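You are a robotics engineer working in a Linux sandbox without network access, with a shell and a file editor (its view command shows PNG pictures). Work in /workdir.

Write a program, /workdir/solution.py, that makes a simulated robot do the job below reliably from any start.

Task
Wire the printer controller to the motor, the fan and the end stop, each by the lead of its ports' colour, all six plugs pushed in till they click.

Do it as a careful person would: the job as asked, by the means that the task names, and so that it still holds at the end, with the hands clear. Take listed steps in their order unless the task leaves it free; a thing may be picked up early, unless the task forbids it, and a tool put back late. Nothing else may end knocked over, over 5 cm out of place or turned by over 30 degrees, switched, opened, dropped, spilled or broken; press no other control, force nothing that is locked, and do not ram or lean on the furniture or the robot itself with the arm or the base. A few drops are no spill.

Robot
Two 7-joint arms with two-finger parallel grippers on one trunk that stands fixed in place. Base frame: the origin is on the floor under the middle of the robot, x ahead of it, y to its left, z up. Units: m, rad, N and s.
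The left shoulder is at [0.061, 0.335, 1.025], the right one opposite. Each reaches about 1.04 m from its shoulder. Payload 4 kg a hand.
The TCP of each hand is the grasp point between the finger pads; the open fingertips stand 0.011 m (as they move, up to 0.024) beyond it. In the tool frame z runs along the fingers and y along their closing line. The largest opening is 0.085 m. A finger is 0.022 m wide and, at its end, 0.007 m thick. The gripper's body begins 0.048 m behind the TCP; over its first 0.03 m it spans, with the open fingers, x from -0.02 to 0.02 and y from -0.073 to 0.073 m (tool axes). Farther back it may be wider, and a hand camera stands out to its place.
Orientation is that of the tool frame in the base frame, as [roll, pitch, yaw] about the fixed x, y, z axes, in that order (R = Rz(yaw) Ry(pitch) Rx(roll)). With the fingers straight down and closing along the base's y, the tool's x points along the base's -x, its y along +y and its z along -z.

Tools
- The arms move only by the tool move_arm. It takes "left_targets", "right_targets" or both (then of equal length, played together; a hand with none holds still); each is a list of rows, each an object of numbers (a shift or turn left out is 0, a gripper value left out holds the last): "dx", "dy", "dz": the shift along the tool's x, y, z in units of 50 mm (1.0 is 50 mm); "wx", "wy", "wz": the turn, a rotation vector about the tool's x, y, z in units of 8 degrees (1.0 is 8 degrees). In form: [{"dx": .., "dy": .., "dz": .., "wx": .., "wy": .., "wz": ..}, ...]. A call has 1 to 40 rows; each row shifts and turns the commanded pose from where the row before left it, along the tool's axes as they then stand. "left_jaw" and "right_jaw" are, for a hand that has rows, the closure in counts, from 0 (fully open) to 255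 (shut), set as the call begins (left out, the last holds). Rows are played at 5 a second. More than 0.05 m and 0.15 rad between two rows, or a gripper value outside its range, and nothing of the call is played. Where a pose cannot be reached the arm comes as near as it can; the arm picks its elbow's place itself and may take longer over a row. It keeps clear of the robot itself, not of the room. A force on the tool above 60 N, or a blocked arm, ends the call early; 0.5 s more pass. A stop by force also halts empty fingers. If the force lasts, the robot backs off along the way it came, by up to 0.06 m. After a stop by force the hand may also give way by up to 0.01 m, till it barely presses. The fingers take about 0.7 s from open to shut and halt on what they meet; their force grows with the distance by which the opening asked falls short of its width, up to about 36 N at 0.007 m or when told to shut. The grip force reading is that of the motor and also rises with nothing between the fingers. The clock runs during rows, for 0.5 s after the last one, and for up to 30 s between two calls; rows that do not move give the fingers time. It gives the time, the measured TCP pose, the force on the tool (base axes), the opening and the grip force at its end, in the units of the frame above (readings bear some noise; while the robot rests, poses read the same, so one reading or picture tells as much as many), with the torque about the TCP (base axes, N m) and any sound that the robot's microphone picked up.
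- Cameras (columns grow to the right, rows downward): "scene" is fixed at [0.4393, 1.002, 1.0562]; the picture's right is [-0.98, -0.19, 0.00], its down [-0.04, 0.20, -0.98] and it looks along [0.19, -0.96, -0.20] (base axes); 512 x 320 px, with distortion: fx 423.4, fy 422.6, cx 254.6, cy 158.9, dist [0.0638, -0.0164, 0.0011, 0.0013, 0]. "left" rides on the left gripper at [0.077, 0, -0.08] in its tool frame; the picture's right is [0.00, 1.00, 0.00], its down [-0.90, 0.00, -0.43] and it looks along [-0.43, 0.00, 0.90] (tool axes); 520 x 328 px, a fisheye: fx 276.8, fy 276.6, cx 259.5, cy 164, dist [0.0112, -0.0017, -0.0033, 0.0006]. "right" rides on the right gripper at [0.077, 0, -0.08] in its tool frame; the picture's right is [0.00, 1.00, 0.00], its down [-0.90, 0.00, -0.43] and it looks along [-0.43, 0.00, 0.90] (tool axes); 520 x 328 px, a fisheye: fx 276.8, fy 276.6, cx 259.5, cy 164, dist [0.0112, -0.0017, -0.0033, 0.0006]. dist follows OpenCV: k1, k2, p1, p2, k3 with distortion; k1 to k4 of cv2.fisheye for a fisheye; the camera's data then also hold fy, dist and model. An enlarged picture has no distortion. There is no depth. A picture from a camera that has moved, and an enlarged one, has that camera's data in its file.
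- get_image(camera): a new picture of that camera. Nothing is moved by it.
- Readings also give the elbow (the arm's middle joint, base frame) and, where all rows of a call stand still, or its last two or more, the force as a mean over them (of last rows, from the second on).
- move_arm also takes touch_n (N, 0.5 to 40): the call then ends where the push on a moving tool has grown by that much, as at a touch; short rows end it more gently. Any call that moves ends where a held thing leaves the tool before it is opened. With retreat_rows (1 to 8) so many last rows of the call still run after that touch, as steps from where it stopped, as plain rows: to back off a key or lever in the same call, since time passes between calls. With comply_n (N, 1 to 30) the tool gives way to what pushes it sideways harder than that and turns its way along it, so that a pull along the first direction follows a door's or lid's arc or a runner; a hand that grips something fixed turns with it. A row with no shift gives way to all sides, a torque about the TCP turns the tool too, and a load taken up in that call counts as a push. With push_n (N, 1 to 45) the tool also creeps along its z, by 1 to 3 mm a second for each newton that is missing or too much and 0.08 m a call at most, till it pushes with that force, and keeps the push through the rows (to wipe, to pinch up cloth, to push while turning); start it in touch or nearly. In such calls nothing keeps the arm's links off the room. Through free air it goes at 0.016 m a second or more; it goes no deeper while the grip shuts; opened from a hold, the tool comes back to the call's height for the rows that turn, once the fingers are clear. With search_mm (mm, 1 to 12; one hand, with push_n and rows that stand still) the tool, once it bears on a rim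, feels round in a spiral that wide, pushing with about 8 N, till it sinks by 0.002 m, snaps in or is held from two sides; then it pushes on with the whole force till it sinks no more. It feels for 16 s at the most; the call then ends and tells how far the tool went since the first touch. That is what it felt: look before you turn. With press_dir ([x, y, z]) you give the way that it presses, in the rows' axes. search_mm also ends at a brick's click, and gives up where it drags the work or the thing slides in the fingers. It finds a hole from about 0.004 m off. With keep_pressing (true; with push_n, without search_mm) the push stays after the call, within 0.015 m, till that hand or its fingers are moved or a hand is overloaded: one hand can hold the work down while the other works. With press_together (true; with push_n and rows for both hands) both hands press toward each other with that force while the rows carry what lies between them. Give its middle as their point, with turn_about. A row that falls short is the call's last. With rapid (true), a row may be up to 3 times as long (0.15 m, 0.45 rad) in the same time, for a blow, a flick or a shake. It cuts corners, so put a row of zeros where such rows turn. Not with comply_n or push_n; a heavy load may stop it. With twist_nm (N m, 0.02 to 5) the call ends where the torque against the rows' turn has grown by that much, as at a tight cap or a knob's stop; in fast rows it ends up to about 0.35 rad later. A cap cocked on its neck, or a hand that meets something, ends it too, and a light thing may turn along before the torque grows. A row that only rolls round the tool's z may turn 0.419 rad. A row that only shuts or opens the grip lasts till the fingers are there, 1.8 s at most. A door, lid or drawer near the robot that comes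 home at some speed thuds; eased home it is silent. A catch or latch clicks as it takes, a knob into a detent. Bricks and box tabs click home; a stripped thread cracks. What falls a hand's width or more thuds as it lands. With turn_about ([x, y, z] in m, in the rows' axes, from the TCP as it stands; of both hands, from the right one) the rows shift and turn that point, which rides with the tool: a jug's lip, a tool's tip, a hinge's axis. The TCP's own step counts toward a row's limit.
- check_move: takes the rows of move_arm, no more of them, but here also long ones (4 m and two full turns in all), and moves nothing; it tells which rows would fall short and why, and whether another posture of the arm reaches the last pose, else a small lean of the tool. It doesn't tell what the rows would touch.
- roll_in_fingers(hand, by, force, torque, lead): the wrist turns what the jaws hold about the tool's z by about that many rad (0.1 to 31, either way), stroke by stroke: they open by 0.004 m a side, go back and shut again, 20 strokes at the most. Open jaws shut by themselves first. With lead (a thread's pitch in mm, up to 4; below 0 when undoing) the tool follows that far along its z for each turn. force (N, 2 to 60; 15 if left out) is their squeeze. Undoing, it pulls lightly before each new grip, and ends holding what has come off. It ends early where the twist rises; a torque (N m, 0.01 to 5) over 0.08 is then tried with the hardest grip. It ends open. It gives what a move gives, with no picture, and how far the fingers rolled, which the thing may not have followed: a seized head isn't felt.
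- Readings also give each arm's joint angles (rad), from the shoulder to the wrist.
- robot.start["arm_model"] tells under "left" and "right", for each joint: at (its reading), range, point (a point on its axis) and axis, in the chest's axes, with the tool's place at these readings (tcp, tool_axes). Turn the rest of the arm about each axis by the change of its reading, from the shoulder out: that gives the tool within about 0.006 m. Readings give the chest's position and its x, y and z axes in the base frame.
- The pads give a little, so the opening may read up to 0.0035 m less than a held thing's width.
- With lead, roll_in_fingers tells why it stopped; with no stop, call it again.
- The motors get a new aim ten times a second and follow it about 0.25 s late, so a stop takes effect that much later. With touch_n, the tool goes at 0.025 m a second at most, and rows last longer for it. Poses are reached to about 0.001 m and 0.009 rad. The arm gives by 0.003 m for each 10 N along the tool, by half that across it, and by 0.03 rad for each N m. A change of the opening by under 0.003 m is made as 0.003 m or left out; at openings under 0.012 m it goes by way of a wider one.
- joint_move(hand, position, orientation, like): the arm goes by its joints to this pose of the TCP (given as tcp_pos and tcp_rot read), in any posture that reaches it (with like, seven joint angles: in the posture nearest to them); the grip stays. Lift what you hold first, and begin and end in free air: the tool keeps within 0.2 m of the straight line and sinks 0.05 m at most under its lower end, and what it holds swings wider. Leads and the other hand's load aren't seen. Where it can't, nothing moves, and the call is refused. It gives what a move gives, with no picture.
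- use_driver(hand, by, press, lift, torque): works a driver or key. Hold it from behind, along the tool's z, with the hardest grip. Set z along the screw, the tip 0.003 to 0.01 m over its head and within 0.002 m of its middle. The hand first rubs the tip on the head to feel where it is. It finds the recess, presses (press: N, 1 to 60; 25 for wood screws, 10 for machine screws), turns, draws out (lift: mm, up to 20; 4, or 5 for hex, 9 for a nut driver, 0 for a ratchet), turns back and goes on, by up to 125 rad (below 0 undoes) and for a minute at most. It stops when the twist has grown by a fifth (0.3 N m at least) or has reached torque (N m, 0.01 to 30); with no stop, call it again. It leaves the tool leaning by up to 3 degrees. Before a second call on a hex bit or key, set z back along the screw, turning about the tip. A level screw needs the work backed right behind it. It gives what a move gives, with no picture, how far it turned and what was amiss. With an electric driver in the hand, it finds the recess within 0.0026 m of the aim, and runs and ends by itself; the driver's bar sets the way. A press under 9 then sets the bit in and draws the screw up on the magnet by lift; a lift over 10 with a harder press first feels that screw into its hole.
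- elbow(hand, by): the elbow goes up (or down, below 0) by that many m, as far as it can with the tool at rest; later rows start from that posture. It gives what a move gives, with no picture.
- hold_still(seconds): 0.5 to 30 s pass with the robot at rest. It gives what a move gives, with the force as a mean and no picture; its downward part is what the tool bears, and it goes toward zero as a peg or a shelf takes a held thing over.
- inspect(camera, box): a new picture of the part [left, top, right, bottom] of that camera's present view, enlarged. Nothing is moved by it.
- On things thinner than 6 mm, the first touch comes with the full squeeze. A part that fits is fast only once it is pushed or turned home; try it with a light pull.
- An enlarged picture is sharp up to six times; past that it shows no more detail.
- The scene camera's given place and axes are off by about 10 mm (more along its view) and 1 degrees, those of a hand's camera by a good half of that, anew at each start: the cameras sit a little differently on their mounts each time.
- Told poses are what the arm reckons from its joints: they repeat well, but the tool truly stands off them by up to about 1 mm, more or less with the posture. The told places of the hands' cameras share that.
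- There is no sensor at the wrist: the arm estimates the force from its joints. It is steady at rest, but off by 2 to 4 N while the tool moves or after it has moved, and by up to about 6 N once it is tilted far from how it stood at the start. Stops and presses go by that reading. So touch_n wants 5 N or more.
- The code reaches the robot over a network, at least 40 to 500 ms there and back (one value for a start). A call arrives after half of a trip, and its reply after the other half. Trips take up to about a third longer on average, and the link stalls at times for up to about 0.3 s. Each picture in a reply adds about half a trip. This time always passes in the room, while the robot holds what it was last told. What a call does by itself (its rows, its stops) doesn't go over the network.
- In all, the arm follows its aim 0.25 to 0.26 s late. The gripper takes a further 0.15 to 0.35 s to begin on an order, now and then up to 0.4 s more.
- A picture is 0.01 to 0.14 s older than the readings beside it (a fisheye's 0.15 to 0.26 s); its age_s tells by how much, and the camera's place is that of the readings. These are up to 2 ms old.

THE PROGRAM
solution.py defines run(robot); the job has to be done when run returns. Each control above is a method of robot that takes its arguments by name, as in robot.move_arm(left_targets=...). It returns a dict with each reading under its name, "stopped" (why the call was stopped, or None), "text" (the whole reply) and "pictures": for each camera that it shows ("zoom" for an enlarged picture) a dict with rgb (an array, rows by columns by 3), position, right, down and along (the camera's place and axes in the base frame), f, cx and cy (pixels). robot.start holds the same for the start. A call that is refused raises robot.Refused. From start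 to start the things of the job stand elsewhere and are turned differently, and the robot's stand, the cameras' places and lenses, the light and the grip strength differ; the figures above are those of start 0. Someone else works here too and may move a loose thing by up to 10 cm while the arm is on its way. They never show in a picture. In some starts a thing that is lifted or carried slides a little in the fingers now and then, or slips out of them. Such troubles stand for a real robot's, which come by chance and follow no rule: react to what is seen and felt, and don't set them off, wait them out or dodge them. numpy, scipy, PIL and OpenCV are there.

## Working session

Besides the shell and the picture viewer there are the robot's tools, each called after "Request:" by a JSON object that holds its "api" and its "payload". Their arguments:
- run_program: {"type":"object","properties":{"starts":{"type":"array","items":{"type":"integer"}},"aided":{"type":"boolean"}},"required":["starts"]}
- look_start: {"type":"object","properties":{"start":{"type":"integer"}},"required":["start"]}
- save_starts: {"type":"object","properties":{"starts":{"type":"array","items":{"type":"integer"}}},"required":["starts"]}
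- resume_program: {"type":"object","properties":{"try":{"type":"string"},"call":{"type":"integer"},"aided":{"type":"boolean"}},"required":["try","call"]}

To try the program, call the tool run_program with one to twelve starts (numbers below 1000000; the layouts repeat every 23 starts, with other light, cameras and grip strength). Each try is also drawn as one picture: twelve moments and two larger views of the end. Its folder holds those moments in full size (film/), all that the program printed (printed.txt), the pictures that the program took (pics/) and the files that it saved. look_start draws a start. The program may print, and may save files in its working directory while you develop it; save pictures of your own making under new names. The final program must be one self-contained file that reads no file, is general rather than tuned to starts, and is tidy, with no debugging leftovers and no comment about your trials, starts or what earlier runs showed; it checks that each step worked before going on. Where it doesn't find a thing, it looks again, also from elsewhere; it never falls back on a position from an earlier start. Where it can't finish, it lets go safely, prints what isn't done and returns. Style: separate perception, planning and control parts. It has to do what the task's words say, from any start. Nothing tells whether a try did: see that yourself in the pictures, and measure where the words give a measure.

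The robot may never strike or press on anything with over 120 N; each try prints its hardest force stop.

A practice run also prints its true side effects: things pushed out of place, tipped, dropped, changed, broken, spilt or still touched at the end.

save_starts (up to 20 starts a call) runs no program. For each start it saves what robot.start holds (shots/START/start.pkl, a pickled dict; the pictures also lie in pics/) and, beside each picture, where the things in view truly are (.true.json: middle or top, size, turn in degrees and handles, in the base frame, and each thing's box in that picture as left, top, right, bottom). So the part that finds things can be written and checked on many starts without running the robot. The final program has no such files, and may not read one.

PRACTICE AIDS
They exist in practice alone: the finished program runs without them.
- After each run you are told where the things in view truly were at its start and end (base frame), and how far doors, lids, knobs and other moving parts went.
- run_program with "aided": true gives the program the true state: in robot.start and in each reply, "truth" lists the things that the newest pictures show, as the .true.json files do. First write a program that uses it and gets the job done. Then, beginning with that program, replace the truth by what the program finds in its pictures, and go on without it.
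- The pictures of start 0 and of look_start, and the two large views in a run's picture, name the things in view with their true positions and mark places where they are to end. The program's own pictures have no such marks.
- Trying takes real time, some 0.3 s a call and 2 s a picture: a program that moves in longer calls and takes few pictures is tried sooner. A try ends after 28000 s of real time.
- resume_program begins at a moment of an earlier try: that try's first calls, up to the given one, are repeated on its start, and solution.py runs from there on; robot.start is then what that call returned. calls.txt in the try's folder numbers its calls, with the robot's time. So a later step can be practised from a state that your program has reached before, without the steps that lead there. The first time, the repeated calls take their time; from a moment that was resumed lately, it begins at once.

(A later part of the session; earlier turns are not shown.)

```bash
cd /workdir && cat src/c_planning.py
```

```text
# ---------------------------------------------------------------- planning

APPROACH = 40 * MM  # the last stretch to a grip runs along the fingers
STANDOFF = 20 * MM  # from a port to the front of a plug that is about to go in
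UPRIGHT = Pose([-16.5 * MM, 0, 0])  # where the fingers' middle line crosses a plug that is to be pushed in
LEAN = 12 * DEG  # keeps the knuckles off the boxes


def hand_axes(heading=0.0, lean=0.0, roll=0.0):
    """Fingers down with the camera behind them. lean tips them toward the heading, roll to its left."""
    return turn(heading * UP) @ turn([roll, 0, 0]) @ turn([0, -lean, 0]) @ np.diag([-1.0, 1.0, -1.0])


def withdrawn(hand, distance):
    return hand @ Pose([0, 0, -distance])


def stretch(hand):
    return np.linalg.norm(withdrawn(hand, WRIST_BEHIND_TCP).p - SHOULDER)


def elbow_at(hand, swivel):
    length, axis = stretch(hand), unit(withdrawn(hand, WRIST_BEHIND_TCP).p - SHOULDER)
    along = (UPPER_ARM ** 2 - FOREARM ** 2 + length ** 2) / (2 * length)
    inward = unit(np.cross(axis, UP))
    outward = np.cos(swivel) * np.cross(inward, axis) + np.sin(swivel) * inward
    return SHOULDER + along * axis + np.sqrt(max(UPPER_ARM ** 2 - along ** 2, 0)) * outward


def elbow_shift(hand, elbow):
    """How far to raise the elbow (below 0, to lower it) so that it stays on the robot's side, away from any wall."""
    swivel = min(np.arange(-120, 121, 2) * DEG, key=lambda swivel: np.linalg.norm(elbow_at(hand, swivel) - elbow))
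    if swivel > SWIVEL - 18 * DEG or abs(swivel) < 12 * DEG:
        return 0.0
    return np.clip(elbow_at(hand, SWIVEL if swivel > 0 else 0)[2] - elbow[2], -0.35, 0.35)


def is_reached(hand, reach=EASY_REACH):
    forearm = unit(withdrawn(hand, WRIST_BEHIND_TCP).p - elbow_at(hand, SWIVEL))
    return stretch(hand) < reach and forearm @ hand.R[:, 2] > np.cos(MOST_BEND)


def within_reach(hand, pivot):
    """The hand, tilted about the pivot toward the shoulder as far as the arm's length and the wrist call for."""
    axis = unit(np.cross(UP, SHOULDER - pivot))
    for angle in np.arange(60) * DEG:
        tilted = Pose(pivot, turn(angle * axis)) @ hand.moved(-pivot)
        if is_reached(tilted):
            break
    return tilted


def viewing_pose(camera, target, heading, slant, distance, roll=0.0):
    """The hand's pose for a look at target along a ray that slants toward heading and rolls to its left."""
    axes = hand_axes(heading, slant - 15 * DEG, roll)
    eye = target - distance * hand_axes(heading, slant, roll)[:, 2]
    return within_reach(Pose(eye - axes @ camera.p, axes), target)


def free_view(row, camera, target, heading, slant, distance, roll=0.0):
    """A viewing pose at that distance or as much farther as leaves the open hand room, or None."""
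    for farther in np.arange(0, 0.2, 0.02):
        hand = viewing_pose(camera, target, heading, slant, distance + farther, roll)
        if (withdrawn(hand, WRIST_BEHIND_TCP).p[0] - SHOULDER[0] > LEAST_REACH and is_reached(hand)
                and room_for(row, [hand], FULL_OPENING) > 15 * MM
                and hand(fingertips(FULL_OPENING))[:, 2].min() > row.bench + 0.05):
            return hand
    return None


def close_views(row, camera, target):
    """The hand's poses for up to three close looks from different sides, the steepest first."""
    hands, sights = [], []
    for slant, roll in np.array([(10, 0), (10, 35), (10, -35), (45, 0), (30, 25), (30, -25)]) * DEG:
        hand = free_view(row, camera, target, row.heading, slant, 0.23, roll)
        if hand is None or len(hands) == 3:
            continue
        sight = unit(target - hand(camera.p))
        if all(sight @ other < np.cos(20 * DEG) for other in sights):
            hands.append(hand)
            sights.append(sight)
    return hands


@lru_cache
def hand_surface(opening):
    """Points on the fingers, the gripper's body, the wrist and the camera, in the tool frame."""
    pad, half = FINGER_WIDTH / 2 / MM, opening / 2 / MM
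    behind_tips = [0, 34, 40, 50, 88, 102, 130, 200]
    deep = [pad, pad, 20, 20, 20, 38, 40, 45]
    wide = [half + 8, half + 8, half + 20, half + 32, max(half + 32, 65), max(half + 32, 65), 50, 45]
    side = np.linspace(-1, 1, 13)
    ring = np.vstack([grid(side, [-1, 1]), grid([-1, 1], side)])
    levels = [np.c_[ring * [np.interp(d, behind_tips, deep), np.interp(d, behind_tips, wide)],
                    np.full(len(ring), TIPS_BEYOND_TCP / MM - d)] for d in (*range(0, 200, 6), 280, 370)]
    camera = grid(np.linspace(45, 105, 5), np.linspace(-25, 25, 5), np.linspace(-125, -68, 5))
    return np.vstack([*levels, camera]) * MM


def fingertips(opening):
    return grid([-FINGER_WIDTH / 2, FINGER_WIDTH / 2],
                np.array([-1, 1]) * (opening / 2 + FINGER_THICKNESS), [TIPS_BEYOND_TCP])


def room_for(row, hands, opening, without=None):
    """The least gap between the hand, at any of these poses, and the row or the space behind it."""
    points = np.vstack([hand(hand_surface(round(opening, 3))) for hand in hands])
    return min(row.clearance(points, without), BACK_ROOM - row.frame.inverse()(points)[:, 0].max())


def between(start, end, step, angle=0.1):
    """Evenly spaced poses from start (left out) to end, no more than step or angle apart."""
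    rotation = Rotation.from_matrix(start.R.T @ end.R).as_rotvec()
    count = int(max(np.linalg.norm(end.p - start.p) / step, np.linalg.norm(rotation) / angle)) + 1
    return [Pose(start.p + share * (end.p - start.p), start.R @ turn(share * rotation))
            for share in np.arange(1, count + 1) / count]


def route(row, start, goal, opening):
    """Waypoints up, across and down to goal, on the lowest way that clears the row and the seated leads."""
    for height in row.bench + np.array([0.095, 0.125, 0.16, 0.2]):
        over = [hand.moved(max(height - hand.p[2], 0) * UP) for hand in (start, goal)]
        over = [within_reach(hand, hand([0, 0, TIPS_BEYOND_TCP])) for hand in over]
        if room_for(row, between(*over, 15 * MM), opening) > 10 * MM:
            break
    return [*over, goal]


# Grips.

@dataclass(frozen=True)
class Style:
    """A way to take hold of something on the bench, in that thing's frame."""
    back: float  # from the front of the plug to the fingers' middle line
    lean: float
    roll: float
    gap: float  # beside each pad before closing
    height: float  # of the fingertips over the bench; 0 is by touch
    cost: float


def styles(backs, leans, rolls):
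    """Styles from millimetres and degrees, cheapest first. High ones pass over a cable that lies beside the plug."""
    found = []
    for back, lean, roll in itertools.product(backs, leans, rolls):
        for gap, height in ((2.5, 0),) if roll else itertools.product((5, 2.5), (1, 4.5)):
            cost = (0.06 * abs(back - 16.5) + 0.012 * abs(lean - 12) + 0.06 * abs(roll) + 0.1 * (5 - gap)
                    + 0.1 * max(height - 1, 0))
            found.append(Style(back * MM, lean * DEG, roll * DEG, gap * MM, height * MM, cost))
    return sorted(found, key=lambda style: style.cost)


PLUG_STYLES = styles((-2, 4, 10, 14, 16.5, 19, 22, 25), (-20, -10, 0, 6, 12, 18, 25, 35),
                     (0, 8, -8, 13, -13, 17, -17, 20, -20))
REGRIP_STYLE = Style(-UPRIGHT.p[0], LEAN, 0, 3 * MM, 1 * MM, 0)
REGRIP_COST = 1.5
CABLE_STYLES = [Style(0, lean * DEG, 0, 5 * MM, 0, 0.02 * lean) for lean in (0, 12, 25)]


@dataclass
class Grip:
    style: Style
    hand: Pose
    opening: float  # before closing
    width: float  # the most that the opening can be once the fingers have closed
    cost: float


def count_near(pose, others, distance):
    return sum(np.linalg.norm(pose.p - other.p) < distance for other in others)


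def place_grip(style, thing, width, height, bench):
    """The grip of a style on a thing, as deep as the bench allows; None if the pads would hardly reach its sides."""
    span = width * np.cos(style.roll) + height * abs(np.sin(style.roll))
    opening = span + 2 * style.gap
    hand = thing @ Pose([-style.back, 0, 0], hand_axes(0, style.lean, style.roll))
    if hand.R[2, 2] > -0.7:
        return None
    too_low = bench + style.height - hand(fingertips(opening))[:, 2].min()
    hand = withdrawn(hand, max(too_low / -hand.R[2, 2], TIPS_BEYOND_TCP - 6 * MM))
    if height <= CABLE_WIDTH:
        return Grip(style, hand, opening, span, style.cost)
    tips = thing.inverse()(hand(grid(np.linspace(-0.5, 0.5, 22) * FINGER_WIDTH, [-span / 2, span / 2], [TIPS_BEYOND_TCP])))
    bites = np.clip(height / 2 - tips[:, 2], 0, height) * (abs(tips[:, 0] + PLUG_LENGTH / 2) < PLUG_LENGTH / 2)
    bite = bites.reshape(-1, 2).mean(0).min()
    if bite < (0.6 * MM if style.roll else 1.8 * MM):
        return None
    return Grip(style, hand, opening, span, style.cost + 0.3 * max(5 - bite / MM, 0))


def clutter(grip, around):
    """A cost for the leads that the fingers would land on, and for a raised cable that would be caught between them."""
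    def occupied(across, rise):
        points = grid(np.linspace(-1, 1, 9) * FINGER_WIDTH / 2, across, TIPS_BEYOND_TCP - rise)
        return around.occupied(grip.hand(points)).reshape(-1, len(across), len(rise))

    low, high = np.array([0.5, 2, 4, 6, 9]) * MM, np.arange(13, 42, 2.5) * MM
    aside = np.linspace(grip.width / 2 + 1.8 * MM, grip.opening / 2 + FINGER_THICKNESS + 0.5 * MM, 6)
    inner = np.where(aside < grip.opening / 2 + FINGER_THICKNESS / 2, 1.5, 0.5)[:, None]
    landed_on = np.mean([occupied(side * aside, np.r_[low, high[::2]]) * inner for side in (-1, 1)])
    caught = occupied(np.linspace(-1, 1, 11) * (grip.opening / 2 + 1 * MM), high)
    return 40 * landed_on + min(0.3 * caught.sum(), 5)


def is_clear(row, grip):
    way = [withdrawn(grip.hand, distance) for distance in (0, APPROACH / 2, APPROACH)]
    return (all(stretch(hand) > 0.9 * LEAST_REACH and is_reached(hand, FULL_REACH) for hand in way)
            and room_for(row, way, grip.opening) > 3 * MM)


def best_grip(grips, row, around, misses, surcharge=lambda grip: 0, limit=7.0):
    """The cheapest grip for which there is room, or None. misses are hand poses at grips that failed."""
    best = None
    for grip in filter(None, grips):
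        if grip.cost >= limit or stretch(grip.hand) > FULL_REACH:
            continue
        grip.cost += 1.5 * count_near(grip.hand, misses, 3 * MM) + 1.2 * count_near(grip.hand, misses, 14 * MM)
        grip.cost += clutter(grip, around) if around else 0
        if grip.cost < limit and is_clear(row, grip):
            grip.cost += surcharge(grip)
            if grip.cost < limit:
                best, limit = grip, grip.cost
    return best


def plug_grip(row, plug, port, around, misses):
    """The best grip on a loose plug, across its width or its height, or None. It costs more if it can't push it in."""
    def surcharge(grip):
        held = grip.hand.inverse() @ plug.pose
        return REGRIP_COST * (bool(grip.style.roll) or abs(held.R[1, 1]) < 0.7 or not is_good_hold(row, port, squared(held)))

    sides = [(plug.pose, PLUG_WIDTH[plug.colour], PLUG_HEIGHT),
             (right_way_up(plug.pose @ Pose(R=turn([np.pi / 2, 0, 0]))), PLUG_HEIGHT, PLUG_WIDTH[plug.colour])]
    grips = (place_grip(style, *side, row.bench) for style in PLUG_STYLES for side in sides if side[0].R[2, 2] > 0.4)
    return best_grip(grips, row, around, misses, surcharge)


def cable_grip(row, plug, view, misses):
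    """The best grip on a plug's cable, as near to the plug as may be, or None."""
    grips = []
    for pose in find_cable(view, row, plug.colour):
        distance = np.linalg.norm(pose.p - plug.pose([-45 * MM, 0, 0]))
        for heading, style in itertools.product(pose.heading + np.array([0, np.pi]), CABLE_STYLES):
            if distance < 0.16 and abs(wrapped(heading - row.heading)) < 110 * DEG:
                grips.append(place_grip(style, level(pose.p, heading), CABLE_WIDTH + 4 * MM, 0, row.bench))
                grips[-1].cost += distance / 0.05
    return best_grip(grips, row, Surroundings([view], row, plug), misses, limit=12.0)


def is_good_hold(row, port, held, margin=0.0):
    """Whether the hand can seat a plug that it holds at the pose held: by its body, within reach and with room."""
    seated = port.pose @ held.inverse()
    waiting = port.pose @ Pose([-STANDOFF, 0, 0]) @ held.inverse()
    pads = held.inverse()([0, 0, TIPS_BEYOND_TCP - 5 * MM])
    return (-pads[0] < PLUG_LENGTH + 1 * MM + margin / 2 and abs(held.R[2, 0]) < np.sin(29 * DEG)
            and max(stretch(seated), stretch(waiting)) < EASY_REACH + margin
            and room_for(row, [seated], PLUG_WIDTH[port.colour], without=port) > 1.5 * MM - margin / 6)


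def squared(held):
    """A plug's pose in the hand once the pads have centred it and laid its sides flat."""
    pitch = np.arctan2(held.R[2, 0], -held.R[0, 0])
    return Pose(held.p * [1, 0, 1], np.diag([-1.0, 1.0, -1.0]) @ turn([0, pitch, 0]))


def resting_hand(spot, held):
    """The hand's pose that lays the plug flat at the spot, or as nearly as the hand can tilt."""
    hand = spot @ held.inverse()
    axis = np.cross(hand.R[:, 2], -UP)
    excess = max(np.arccos(-hand.R[2, 2]) - 40 * DEG, 0)
    return within_reach(Pose(spot.p, turn(excess * unit(axis))) @ hand.moved(-spot.p), spot.p)


def updated_hold(held, seen, eye):
    """A plug's pose in the hand after a new look. Unless it has slid, only the shift across the sight line is trusted."""
    change = (held.inverse() @ seen).vector()
    ray = unit(held.inverse()(eye))
    across = change[:3] - ray * (ray @ change[:3])
    if np.linalg.norm(across) > 1 * MM or abs(change[3:]).max() > 3 * DEG or np.linalg.norm(change[:3]) > 4 * MM:
        return seen
    return held @ Pose(across)


def grip_in_port(plug_pose, roll=0.0):
    """The hand's pose for taking hold of a plug that sticks in a port."""
    depth = 7 * MM if roll else 2 * MM
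    return withdrawn(plug_pose @ Pose(UPRIGHT.p, hand_axes(0, LEAN, roll)), TIPS_BEYOND_TCP - depth)


def roll_for(port):
    """The hand's roll at the port: none if an upright hand reaches it, else across the plug's diagonal."""
    toward_shoulder = -np.sign(port.pose.inverse()(SHOULDER)[1])
    for roll in toward_shoulder * np.array([0, 34, 42, 50]) * DEG:
        hand = grip_in_port(port.pose, roll)
        if max(stretch(hand), stretch(hand.moved(-STANDOFF * port.pose.R[:, 0]))) < EASY_REACH - 3 * MM:
            break
    return roll


def anchors_of(row, colour):
    """Where a lead's cable is held by a seated plug."""
    return [port.pose([-50 * MM, 0, 0]) for port in row.ports_of(colour) if port.filled]


def free_spot(row, plug, others, surroundings, tried, to_stay=True):
    """A level pose on the bench, near the plug's, where it would lie free and within an upright hand's reach.

    others are the other loose plugs; tried are spots that have been used before.
    If the plug is to stay there, its lead should not be crossed.
    """
    hand = withdrawn(Pose(UPRIGHT.p, hand_axes(0, LEAN)), TIPS_BEYOND_TCP)
    area = grid(np.arange(-40, 12, 3) * MM, np.arange(-27, 28, 3) * MM, [0])
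    anchors = anchors_of(row, plug.colour)
    mates = anchors + [other.middle for other in others if other.colour == plug.colour]
    across = row.frame.R[:, 1]
    empty = [port.pose.p for port in row.ports_of(plug.colour) if not port.filled]
    side = np.sign(((empty[0] if anchors else plug.middle) - mates[0]) @ across) if mates else 0
    spots = []
    for x, y, angle in grid(np.arange(-150, -30, 10) * MM, np.arange(-240, 241, 10) * MM, np.array([0, -20, 20]) * DEG):
        spot = row.frame @ level([x, y, PLUG_HEIGHT / 2], angle)
        distance = np.linalg.norm(spot.p - plug.pose.p)
        if distance > 0.3 or not LEAST_REACH < stretch(spot @ hand) < EASY_REACH:
            continue
        crowd = np.max([around.covered(spot(area)) for around in surroundings], 0).mean()
        taut = sum(max(np.linalg.norm(spot([-50 * MM, 0, 0]) - anchor) - 0.7 * SLACK_SPAN, 0) for anchor in anchors)
        crossed = sum(np.clip(50 * MM - side * (spot.p - mate) @ across, 0, 60 * MM) for mate in mates[:1]) * to_stay
        spots.append((distance + 3 * crowd + 5 * taut + 2 * crossed + 0.03 * abs(angle)
                      + 0.1 * count_near(spot, tried, 20 * MM), spot))
    return min(spots, key=lambda spot: spot[0], default=(0, plug.pose))[1]


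def tug_shift(row, plug, grasp, spot):
    """How to move a grasp on a plug's cable so that the plug follows toward the spot and the lead stays slack."""
    wanted = spot.p - plug.pose.p
    wanted = unit(wanted) * np.clip(np.linalg.norm(wanted), 0.04, 0.1)
    span = SLACK_SPAN - np.linalg.norm(grasp - plug.pose.p)

    def cost(shift):
        taut = sum(max(np.linalg.norm(grasp + shift - anchor) - max(span, np.linalg.norm(grasp - anchor)), 0)
                   for anchor in anchors_of(row, plug.colour))
        push = max(shift @ plug.pose.R[:, 0], 0)
        return np.linalg.norm(shift - wanted) + 10 * taut + push + (np.linalg.norm(shift) < 0.03)

    return min(grid(*[np.arange(-100, 101, 10) * MM] * 2, [0]), key=cost)


# The order of work.

def mate_of(plug, plugs):
    return next((other for other in plugs if other.colour == plug.colour and other is not plug), None)


def port_for(row, plug, plugs):
    """The port into which a plug goes next. One for a far port goes into the controller's first."""
    controller, device = row.ports_of(plug.colour)
    if controller.filled or device.filled:
        return device if controller.filled else controller
    mate = mate_of(plug, plugs)
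    reference = mate.middle if mate else (controller.pose.p + device.pose.p) / 2
    on_device_side = (plug.middle - reference) @ (device.pose.p - controller.pose.p) > 0
    return device if on_device_side and not roll_for(device) else controller


def entanglement(row, plug, plugs):
    """A cost for crossing the plug's own lead, and for the loose plugs under its raised cable, once it is seated."""
    controller, device = row.ports_of(plug.colour)
    port = device if roll_for(device) and not device.filled else port_for(row, plug, plugs)
    opposite = device if port is controller else controller
    mate = mate_of(plug, plugs)
    first, second = port.pose, (mate or opposite).pose
    points = [first([-25 * MM, 0, 0]), first([-0.16, 0, 0]), second([-0.16, 0, 0]), second([-25 * MM, 0, 0])]
    share = np.linspace(0, 0.35, 20)[:, None]
    leg = sum(weight * share ** k * (1 - share) ** (3 - k) * points[k] for k, weight in enumerate((1, 3, 3, 1)))
    covered = [other for other in plugs
               if other is not plug and np.linalg.norm((leg - other.middle)[:, :2], axis=1).min() < 25 * MM]
    sides = np.sign(np.array([plug.pose.p - second.p, first.p - second.p, first.p - opposite.pose.p]) @ row.frame.R[:, 1])
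    return len(covered) + (mate in covered) + 8 * (mate is not None and len(set(sides)) > 1)


def next_plug(row, plugs, misses, attempts):
    """The loose plug to take next, with its port. attempts counts the steps spent on each lead so far.

    The leads are completed in the order of COLOURS, but first ends go in when it suits: those for far ports early,
    and none over another loose plug if that can be helped. A plug that is awkward to take is seen to early,
    while its other end is free to follow.
    """
    def cost(plug):
        controller, device = row.ports_of(plug.colour)
        begun = controller.filled or device.filled
        out_of_turn = begun and any(not port.filled for earlier in COLOURS[:COLOURS.index(plug.colour)]
                                    for port in row.ports_of(earlier))
        grip = plug_grip(row, plug, port_for(row, plug, plugs), None, misses)
        effort = entanglement(row, plug, plugs)
        if grip is None or grip.cost >= REGRIP_COST:
            effort += 3 if begun else -3
        else:
            effort += min(0.3 * clutter(grip, Surroundings(plug.views, row, plug)), 1)
        far = 40 * max(stretch(grip_in_port(device.pose)) - 0.7, 0) * (not begun and bool(roll_for(device)))
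        return effort - far + 20 * out_of_turn - 0.3 * begun + 2 * max(attempts[plug.colour] - 4, 0)

    plug = min(plugs, key=cost)
    return plug, port_for(row, plug, plugs)
```

```bash
cd /workdir && cat src/d_control.py
```

```text
# ----------------------------------------------------------------- control

MOST_STEPS = 20


class Setback(Exception):
    """A step did not work out."""


def tcp(reading, hand):
    return Pose(reading[f"{hand}_tcp_pos"], Rotation.from_euler("xyz", reading[f"{hand}_tcp_rot"]).as_matrix())


def rows_along(start, waypoints, step):
    """The rows of move_arm that lead from start through the waypoints."""
    rows = []
    for waypoint in waypoints:
        for pose in between(start, waypoint, step):
            change = (start.inverse() @ pose).vector() / np.repeat([50 * MM, 8 * DEG], 3)
            rows.append(dict(zip(("dx", "dy", "dz", "wx", "wy", "wz"), change.tolist())))
            start = pose
    return rows


class Arm:
    """The left arm with its gripper and its camera."""

    def __init__(self, robot):
        self.robot = robot
        self.reading = robot.start
        self.lens = View(robot.start["pictures"]["left"])
        self.told_camera = self.pose.inverse() @ self.lens.told
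        self.mount = Pose()
        self.sounds = []

    @property
    def pose(self):
        return tcp(self.reading, "left")

    @property
    def camera(self):
        return self.told_camera @ self.mount

    @property
    def opening(self):
        return self.reading["left_opening"]

    @property
    def force(self):
        return np.array(self.reading["left_force"])

    def heard(self, sound):
        return any(sound in heard for heard in self.sounds)

    def play(self, rows, **options):
        """Plays rows; False if they were cut short."""
        for first in range(0, len(rows), 40):
            self.reading = self.robot.move_arm(left_targets=rows[first:first + 40], **options)
            self.sounds += re.findall(r"heard: (.*)", self.reading["text"])
            if self.reading["stopped"]:
                return False
        return True

    def move(self, *waypoints, step=30 * MM, **options):
        return self.play(rows_along(self.pose, waypoints, step) + [{}] * 2, **options)

    def creep(self, target, direction, distances, **options):
        """Closes in on target along direction in stages, each of which takes out the last one's error."""
        return all(self.move(target.moved(-distance * MM * direction), step=3 * MM, **options)
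                   for distance in distances)

    def grip(self, opening):
        counts = int(np.clip(255 * (1 - opening / FULL_OPENING), 0, 255))
        self.play([{}] * 6, left_jaw=counts)

    def look(self, points=None):
        """A picture, enlarged around the points if any are given."""
        if points is None:
            return View(self.robot.get_image(camera="left")["pictures"]["left"], self.mount)
        pixels = np.clip(self.lens.project(points, self.pose @ self.camera), 0, self.lens.size)
        half = np.maximum(np.ptp(pixels, axis=0) / 2, 44)
        middle = np.clip((pixels.min(0) + pixels.max(0)) / 2, half, self.lens.size - half)
        box = [int(value) for value in (*(middle - half), *(middle + half))]
        return View(self.robot.inspect(camera="left", box=box)["pictures"]["zoom"], self.mount)

    def tuck_elbow(self):
        shift = elbow_shift(self.pose, np.array(self.reading["left_elbow"]))
        if abs(shift) > 0.03:
            self.reading = self.robot.elbow(hand="left", by=float(shift))

    def make_ready(self):
        """Moves the right hand out of the way and gives the left wrist room to turn both ways."""
        right = tcp(self.reading, "right")
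        rest = Pose([0.32, -0.36, 1.1], right.R)
        self.reading = self.robot.move_arm(right_targets=rows_along(right, [rest], 30 * MM))
        home = Pose([0.42, 0.15, 1.1], hand_axes())
        self.move(home)
        if abs(self.reading["left_joint angles"][6]) > np.pi / 2:
            self.flip_wrist()
            self.move(home)

    def flip_wrist(self):
        """Changes to the wrist's other posture, with the hand almost in line with the forearm so that it swings little."""
        hand = self.pose
        wrist = withdrawn(hand, WRIST_BEHIND_TCP).p
        forearm = unit(wrist - self.reading["left_elbow"])
        bend = np.arccos(hand.R[:, 2] @ forearm)
        self.move(Pose(wrist, turn(unit(np.cross(hand.R[:, 2], forearm)) * (bend - 0.3))) @ hand.moved(-wrist))
        joints = np.array(self.reading["left_joint angles"]) * [1, 1, 1, 1, 1, -1, 1] + [0, 0, 0, 0, np.pi, 0, np.pi]
        self.reading = self.robot.joint_move(hand="left", position=self.reading["left_tcp_pos"],
                                             orientation=self.reading["left_tcp_rot"], like=wrapped(joints).tolist())


class Job:
    """The steps of the work. Each checks its outcome and raises Setback if that is not as meant."""

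    def __init__(self, robot):
        self.arm = Arm(robot)
        self.row = None
        self.views = []  # of the bench, from the last survey
        self.plugs = []  # the loose plugs that it found, but for the one in work
        self.load = None  # the plug between the fingers, in the hand's frame
        self.taken = None  # that plug where it was taken up
        self.hanging = {}  # by port, plugs that stick in it but are not home
        self.misses = []  # the hand's poses at grips that failed
        self.unclear = []  # where a close look could not make a plug out
        self.spots = []  # where plugs have been laid down
        self.colour = COLOURS[0]  # of the lead in work
        self.attempts = dict.fromkeys(COLOURS, 0)

    def travel(self, goal, opening=None, careful=False):
        """Goes to goal over the things on the bench. A careful hand stops if its lead snags."""
        waypoints = route(self.row, self.arm.pose, goal, max(opening or 0, self.arm.opening))
        options = {"touch_n": 10} if careful else {}
        if opening is not None:
            options["left_jaw"] = int(255 * (1 - opening / FULL_OPENING))
        if not self.arm.move(*waypoints, **options):
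            raise Setback("the hand was stopped on its way")

    def look_with(self, hand, points):
        self.travel(hand, FULL_OPENING)
        view = self.arm.look(points)
        self.arm.tuck_elbow()
        return view

    def look_from(self, target, heading, slant, distance, points):
        """A picture of the points from that side, or from more in front if the hand has no room there."""
        for heading, slant in ((heading, slant), (self.row.heading, slant), (self.row.heading, 35 * DEG)):
            if hand := free_view(self.row, self.arm.camera, target, heading, slant, distance):
                return self.look_with(hand, points)
        return self.arm.look()

    # Finding things.

    def find_boxes(self):
        for x, y in ((0.68, 0.28), (0.62, 0.1), (0.78, 0.25), (0.5, 0.28), (0.62, -0.1)):
            self.arm.move(viewing_pose(self.arm.camera, np.array([x, y, TYPICAL_BENCH]), 0, 15 * DEG, 0.45))
            guess = find_controller(self.arm.look())
            if guess is None:
                continue
            for aside, slant, distance in ((0, 50, 0.34), (-0.05, 58, 0.4), (0.05, 45, 0.3)):
                self.arm.move(viewing_pose(self.arm.camera, guess([0, aside, 0]), guess.heading, slant * DEG, distance))
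                self.row = find_row(self.arm.look(guess(corners([0, -0.3, -0.06], [0, 0.3, 0.06]))), guess)
                if self.row and self.measure_ports():
                    return
        self.row = None
        raise Setback("the boxes were not found")

    def measure_ports(self):
        """Measures the ports closely, and with them the camera's mount; False if a box was not seen well."""
        row, sightings = self.row, []
        for box, pose in sorted(row.boxes.items(), key=lambda item: row.frame.inverse()(item[1].p)[1]):
            ports = [port for port in row.ports if port.box == box]
            patches = np.vstack([port.pose(corners([0, -0.032, -0.027], [0, 0.032, 0.027])) for port in ports])
            angles = [(0, 35), (0, 62), (-35, 45), (35, 45), (-18, 55), (18, 55)]
            wanted, seen = (4 if box == "controller" else 2), 0
            for aside, slant in angles:
                view = self.look_from(pose.p, row.heading + aside * DEG, slant * DEG, 0.19, patches)
                found = [(view, port, measure_patch(view, port)) for port in ports]
                found = [sighting for sighting in found if sighting[2] is not None]
                sightings += found
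                seen += bool(found)
                if seen == wanted:
                    break
            if not seen:
                return False
        self.arm.mount, self.row, misfits = calibrate(row, sightings)
        return np.median(misfits) < 0.5 * MM

    def survey(self):
        """The loose plugs of the leads that are not done."""
        row = self.row
        wanted = {colour: sum(not port.filled for port in row.ports_of(colour)) for colour in COLOURS}
        found = {colour: [] for colour in COLOURS if wanted[colour]}
        stations = [(-0.11, -0.12, 0), (-0.11, 0.12, 0), (-0.04, 0.26, 0), (-0.04, -0.26, 0), (-0.03, 0, 0), (-0.24, 0, 0)]
        stations[:2] = sorted(stations[:2], key=lambda station: np.linalg.norm(row.frame(station) - self.arm.pose.p))
        self.views = []
        for station in stations:
            area = row.frame(station + corners([-0.15, -0.2, 0], [0.15, 0.2, 0]))
            self.views.append(self.look_from(row.frame(station), row.heading, 15 * DEG, 0.37, area))
            found = {colour: distinct(plugs + find_plugs(self.views[-1], row, colour))[:wanted[colour]]
                     for colour, plugs in found.items()}
            if sum(plug.score > 0.7 for plugs in found.values() for plug in plugs) == sum(wanted.values()):
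                break
        return sum(found.values(), [])

    def check_ports(self, ports):
        """Looks whether each port has its plug. One counts as home only if it was also heard to click."""
        for box, pose in self.row.boxes.items():
            pending = [port for port in ports if port.box == box]
            for aside, slant in ((0, 15), (-30, 25), (30, 25)):
                if not pending:
                    break
                area = np.vstack([port.pose(corners([-0.045, -0.02, 0], [0.01, 0.02, 0])) for port in pending])
                view = self.look_from(area.mean(0), pose.heading + aside * DEG, slant * DEG, 0.2, area)
                for port in list(pending):
                    self.hanging[port] = plug = locate_in_port(view, port)
                    if port.filled and is_home(plug, port):
                        self.hanging[port] = None
                    elif port.filled:
                        continue
                    pending.remove(port)
            for port in pending:
                port.filled = False

    def look_closely(self, plug):
        """The plug as seen from above and from two sides."""
        area = plug.pose(corners([-0.06, -0.035, 0], [0.025, 0.035, 0.03]))
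        views = [self.look_with(hand, area) for hand in close_views(self.row, self.arm.camera, plug.middle)[::-1]]
        found = locate_loose(views[::-1], self.row, plug) if views else None
        if found is None:
            self.unclear.append(plug.pose)
            raise Setback(f"the {plug.colour} plug was not found on a close look")
        return found

    # Handling.

    def lower_onto(self, grip):
        """Brings the open fingers down to a grip on the bench, by feel."""
        arm, down = self.arm, grip.hand.R[:, 2]
        self.travel(withdrawn(grip.hand, APPROACH), grip.opening)
        if arm.creep(grip.hand, down, (18, 12), touch_n=8):
            arm.creep(grip.hand, down, (0,) if grip.style.height else (2, -3), touch_n=6)
        if (grip.hand.p - arm.pose.p) @ down > 3 * MM:
            self.misses.append(grip.hand)
            raise Setback("the fingers came down on something")

    def close_on(self, plug, grip):
        """Shuts the fingers on a plug that lies between them, and notes how they hold it."""
        arm = self.arm
        arm.grip(0)
        if not PLUG_HEIGHT - 2 * MM < arm.opening < grip.width + 1.5 * MM:
            self.misses.append(grip.hand)
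            raise Setback(f"the fingers did not close on the {plug.colour} plug alone")
        self.load = Plug(plug.colour, arm.pose.inverse() @ plug.pose)
        if abs(self.load.pose.R[1, 1]) > 0.7:
            self.load.pose = squared(self.load.pose)

    def pick(self, plug, grip):
        """Takes a plug from the bench and lifts it."""
        self.lower_onto(grip)
        self.close_on(plug, grip)
        self.taken = plug
        if not grip.style.roll and abs(plug.pose.R[2, 2] - 1) < 1e-4:
            seen = self.look_in_hand((3, 1, 0.02, 0.02, 0.02, 0.02))
            self.load = seen if seen.score > 0.4 else self.load
        self.lift()

    def regrip(self):
        """Rests the plug on the bench between the barely opened fingers, and takes it again squarely."""
        arm, colour = self.arm, self.load.colour
        plug = Plug(colour, self.bring_down(to_stay=False))
        self.load = None
        arm.grip(PLUG_WIDTH[colour] + 2 * REGRIP_STYLE.gap)
        seen = locate_released(arm.look(plug.pose(corners([-0.04, -0.015, -0.006], [0.025, 0.015, 0.006]))), plug)
        if seen is None:
            raise Setback(f"the {colour} plug did not stay between the fingers")
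        plug.pose = plug.pose @ Pose(plug.pose.inverse()(seen.pose.p) * [1, 0, 0])
        grip = place_grip(REGRIP_STYLE, plug.pose, PLUG_WIDTH[colour], PLUG_HEIGHT, self.row.bench)
        arm.move(grip.hand.moved(max(arm.pose.p[2] - grip.hand.p[2], 3 * MM) * UP), grip.hand, step=2 * MM, touch_n=7)
        self.close_on(plug, grip)
        seen = self.look_in_hand((4, 1, 0.5, 0.3, 2, 0.3))
        self.load = seen if seen.score > 0.4 else self.load
        self.lift()

    def holds_well(self, port):
        square = -1.5 * MM < self.arm.opening - PLUG_WIDTH[port.colour] < 0.45 * MM
        return square and is_good_hold(self.row, port, self.load.pose, 4 * MM)

    def look_in_hand(self, leeway):
        hand, load = self.arm.pose, self.load
        view = self.arm.look((hand @ load.pose)(corners([-28 * MM, -13 * MM, -9 * MM], [12 * MM, 13 * MM, 9 * MM])))
        return locate_in_hand(view, hand, self.arm.opening, load.colour, load.pose, leeway)

    def lift(self):
        """Draws the plug back a little, from under anything that lies on it, and raises it."""
        hand = self.arm.pose
        back = hand.moved(-12 * MM * (hand @ self.load.pose).R[:, 0] + 4 * MM * UP)
        if not self.arm.move(back, withdrawn(back, APPROACH), touch_n=12):
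            self.misses.append(hand)
            raise Setback(f"the {self.load.colour} lead did not come up freely")

    def let_go(self):
        """Opens the fingers a little and draws them out from among the leads."""
        arm, self.load = self.arm, None
        arm.grip(arm.opening + 10 * MM)
        if arm.pose.p[2] < self.row.bench + 0.08:
            arm.move(withdrawn(arm.pose, APPROACH), step=10 * MM)

    def lower_load(self):
        """Lowers the plug till it or a finger touches."""
        arm = self.arm
        lowest = min(arm.pose(fingertips(arm.opening))[:, 2].min(), (arm.pose @ self.load.pose).p[2] - PLUG_HEIGHT / 2)
        arm.move(arm.pose.moved((self.row.bench + 1 * MM - lowest) * UP), step=3 * MM, touch_n=7)

    def bring_down(self, to_stay):
        """Takes the plug to a free spot on the bench, which is returned, and still holds it.

        The lead's other end follows somewhat, so the spot is chosen anew from above it.
        A plug that is taken backward goes past the spot first, which takes the spring out of its cable.
        """
        arm, row, held = self.arm, self.row, self.load.pose
        surroundings = [Surroundings(self.views, row, self.taken)]
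        spot = free_spot(row, self.taken, self.plugs, surroundings, self.spots, to_stay)
        self.travel(resting_hand(spot, held).moved(45 * MM * UP), careful=True)
        plug = Plug(self.load.colour, arm.pose @ held)
        surroundings.append(Surroundings([arm.look()], row, plug))
        spot = free_spot(row, Plug(plug.colour, spot), self.plugs, surroundings, self.spots, to_stay)
        self.spots.append(spot)
        over = resting_hand(spot, held).moved(20 * MM * UP)
        backward = np.clip((self.taken.pose.p - spot.p) @ spot.R[:, 0], 0, 30 * MM)
        past = over.moved(-backward * spot.R[:, 0])
        if not arm.move(past.moved(25 * MM * UP), past, over, step=10 * MM, touch_n=10):
            raise Setback(f"the {plug.colour} plug did not get to a free spot")
        self.lower_load()
        return spot

    def check_hold(self, port):
        """Looks at the plug in the hand anew, in case it has slid or rolled."""
        colour, held = self.load.colour, self.load.pose
        if self.arm.opening < PLUG_WIDTH[colour] - 1.5 * MM:
            raise Setback(f"the {colour} plug slipped in the fingers")
        askew = self.arm.opening > PLUG_WIDTH[colour] + 0.35 * MM
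        seen = self.look_in_hand((3, 1, 3, 8 if askew else 0.3, 8, 0.3))
        if seen.score < 0.45:
            raise Setback(f"the {colour} plug was not seen well between the fingers")
        self.load.pose = updated_hold(held, seen.pose, self.arm.camera.p)
        if not is_good_hold(self.row, port, self.load.pose, 8 * MM):
            raise Setback(f"the {colour} plug slid too far in the fingers")

    def push_home(self, port, feel):
        """One push into the port, straight or feeling round for the slot. True if the plug clicked."""
        arm, axis = self.arm, port.pose.R[:, 0]
        seated = port.pose @ self.load.pose.inverse()
        arm.move(seated.moved(-26 * MM * axis), step=10 * MM, touch_n=12)
        arm.creep(seated, axis, (20, 15, 10.5), touch_n=8)
        arm.sounds.clear()
        if feel:
            arm.play([{}] * 5, push_n=22, search_mm=4, press_dir=(axis @ arm.pose.R).tolist())
        else:
            arm.move(seated.moved(11 * MM * axis), step=1.2 * MM, touch_n=21)
        for farther, force in ((15 * MM, 28), (12 * MM, 36)):
            if not arm.heard("snap") and (seated.p - arm.pose.p) @ axis < NOSE_LENGTH - 1 * MM:
                more = max(force + arm.force @ axis, 8)
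                arm.move(Pose(arm.pose.p + farther * axis, seated.R), step=1.2 * MM, touch_n=float(min(more + 4, 40)))
        for _ in range(3):
            if (push := -arm.force @ axis) > 7:
                arm.move(arm.pose.moved(-0.5 * MM * push * axis), step=2 * MM)
        return arm.heard("snap") and not arm.heard("pop")

    def insert(self, port):
        """Seats the plug that the hand holds, and lets go of it."""
        arm = self.arm
        for attempt in range(3):
            waiting = port.pose @ Pose([-55 * MM, 0, 0])
            hand = within_reach(waiting @ self.load.pose.inverse(), waiting.p)
            if attempt:
                arm.move(hand, step=5 * MM, touch_n=12)
            else:
                self.travel(hand, careful=True)
            self.check_hold(port)
            if self.push_home(port, feel=attempt > 0):
                port.filled = True
                return self.let_go()
            self.draw_out(port)
        raise Setback(f"the plug did not click into {port}")

    def draw_out(self, port):
        """Pulls the plug straight back. The second move makes up for what the arm had given under a push."""
        out = self.arm.pose.moved(-26 * MM * port.pose.R[:, 0])
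        if not all(self.arm.move(out, step=1.5 * MM, touch_n=40) for _ in range(2)):
            self.load = None
            raise Setback(f"the plug did not come out of {port}")

    def transfer(self, source, pose, target):
        """Takes the plug that sticks in one port at pose, rolling the hand as need be, and seats it in the target."""
        arm, roll = self.arm, roll_for(target)
        hand = grip_in_port(pose, roll)
        width = PLUG_WIDTH[source.colour] * np.cos(roll) + PLUG_HEIGHT * abs(np.sin(roll))
        self.travel(withdrawn(hand, APPROACH), width + 8 * MM)
        if not arm.creep(hand, hand.R[:, 2], (22, 8, 0), touch_n=10):
            raise Setback(f"the fingers met something on their way to {source}")
        arm.grip(0)
        if abs(arm.opening - width) > 2 * MM:
            raise Setback(f"the fingers got no hold on the plug in {source}")
        self.taken, self.load = Plug(source.colour, pose), Plug(source.colour, arm.pose.inverse() @ pose)
        self.draw_out(source)
        source.filled = False
        self.insert(target)

    def tug(self, plug):
        """Moves a plug that can't be gripped toward a free spot by its cable."""
        arm = self.arm
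        view = arm.look(plug.pose(corners([-0.17, -0.1, 0], [0, 0.1, 0])))
        grips = [cable_grip(self.row, plug, seen, self.misses) for seen in (view, *self.views)]
        grip = next((grip for grip in grips if grip), None)
        if grip is None:
            raise Setback(f"there is no way to take hold of the {plug.colour} lead")
        spot = free_spot(self.row, plug, self.plugs, [Surroundings(self.views, self.row, plug)], self.spots)
        self.lower_onto(grip)
        arm.grip(0)
        self.misses.append(grip.hand)
        if arm.opening < CABLE_WIDTH / 2:
            raise Setback(f"the fingers missed the {plug.colour} cable")
        shift = tug_shift(self.row, plug, arm.pose([0, 0, TIPS_BEYOND_TCP]), spot)
        raised = arm.pose.moved(4 * MM * UP)
        arm.move(raised, raised.moved(shift), touch_n=7)
        self.let_go()

    def recover(self):
        """Frees the hand. A plug is laid down at a free spot if the hand gets there, a cable where it is."""
        try:
            if self.load and self.arm.opening > PLUG_HEIGHT - 2 * MM:
                self.bring_down(to_stay=True)
            elif self.load and self.arm.opening > CABLE_WIDTH / 4:
                self.lower_load()
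        except Setback:
            self.lower_load()
        self.let_go()

    # The whole.

    def step(self):
        """Brings one plug nearer to its port."""
        row = self.row
        for port in row.ports:
            plug = self.hanging.pop(port, None)
            if plug:
                self.colour = port.colour
                return self.transfer(port, plug.pose, port)
        for self.colour in COLOURS:
            controller, device = row.ports_of(self.colour)
            if controller.filled and not device.filled and roll_for(device) and self.attempts[self.colour] < 12:
                return self.transfer(controller, controller.pose, device)
        plugs = self.survey()
        if not plugs:
            raise Setback("no loose plug was found")
        plug, port = next_plug(row, plugs, self.misses, self.attempts)
        self.colour, self.plugs = plug.colour, [other for other in plugs if other is not plug]
        if count_near(plug.pose, self.unclear, 20 * MM) > 1:
            return self.tug(plug)
        plug = self.look_closely(plug)
        grip = plug_grip(row, plug, port, Surroundings(plug.views, row, plug), self.misses)
        if grip is None:
            return self.tug(plug)
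        self.pick(plug, grip)
        for _ in range(2):
            if not self.holds_well(port):
                self.regrip()
        self.insert(port)

    def work(self):
        self.arm.make_ready()
        self.find_boxes()
        ports, unsure = self.row.ports, []
        for _ in range(MOST_STEPS):
            try:
                self.check_ports(unsure)
                if all(port.filled for port in ports):
                    return
                unsure = []
                self.step()
                if all(port.filled for port in ports):
                    unsure = ports
            except (Setback, self.arm.robot.Refused) as setback:
                print(f"Setback: {setback}.")
                self.recover()
                unsure = unsure or self.row.ports_of(self.colour)
            self.attempts[self.colour] += 1

    def finish(self):
        """Empties the hand and takes it clear of the work."""
        if self.row:
            if self.load:
                self.recover()
            self.travel(viewing_pose(self.arm.camera, self.row.frame([-0.1, 0, 0]), self.row.heading, 30 * DEG, 0.4),
                        FULL_OPENING)

    def report(self):
        if self.row is None:
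            return "Not done: no lead is wired."
        empty = [str(port) for port in self.row.ports if not port.filled]
        return f"Not done: {', '.join(empty)}." if empty else "Done: all six plugs clicked and are seen to be home."


def run(robot):
    job = Job(robot)
    for part in (job.work, job.finish):
        try:
            part()
        except (Setback, robot.Refused) as trouble:
            print(f"Stopped: {trouble}.")
    print(job.report())
```

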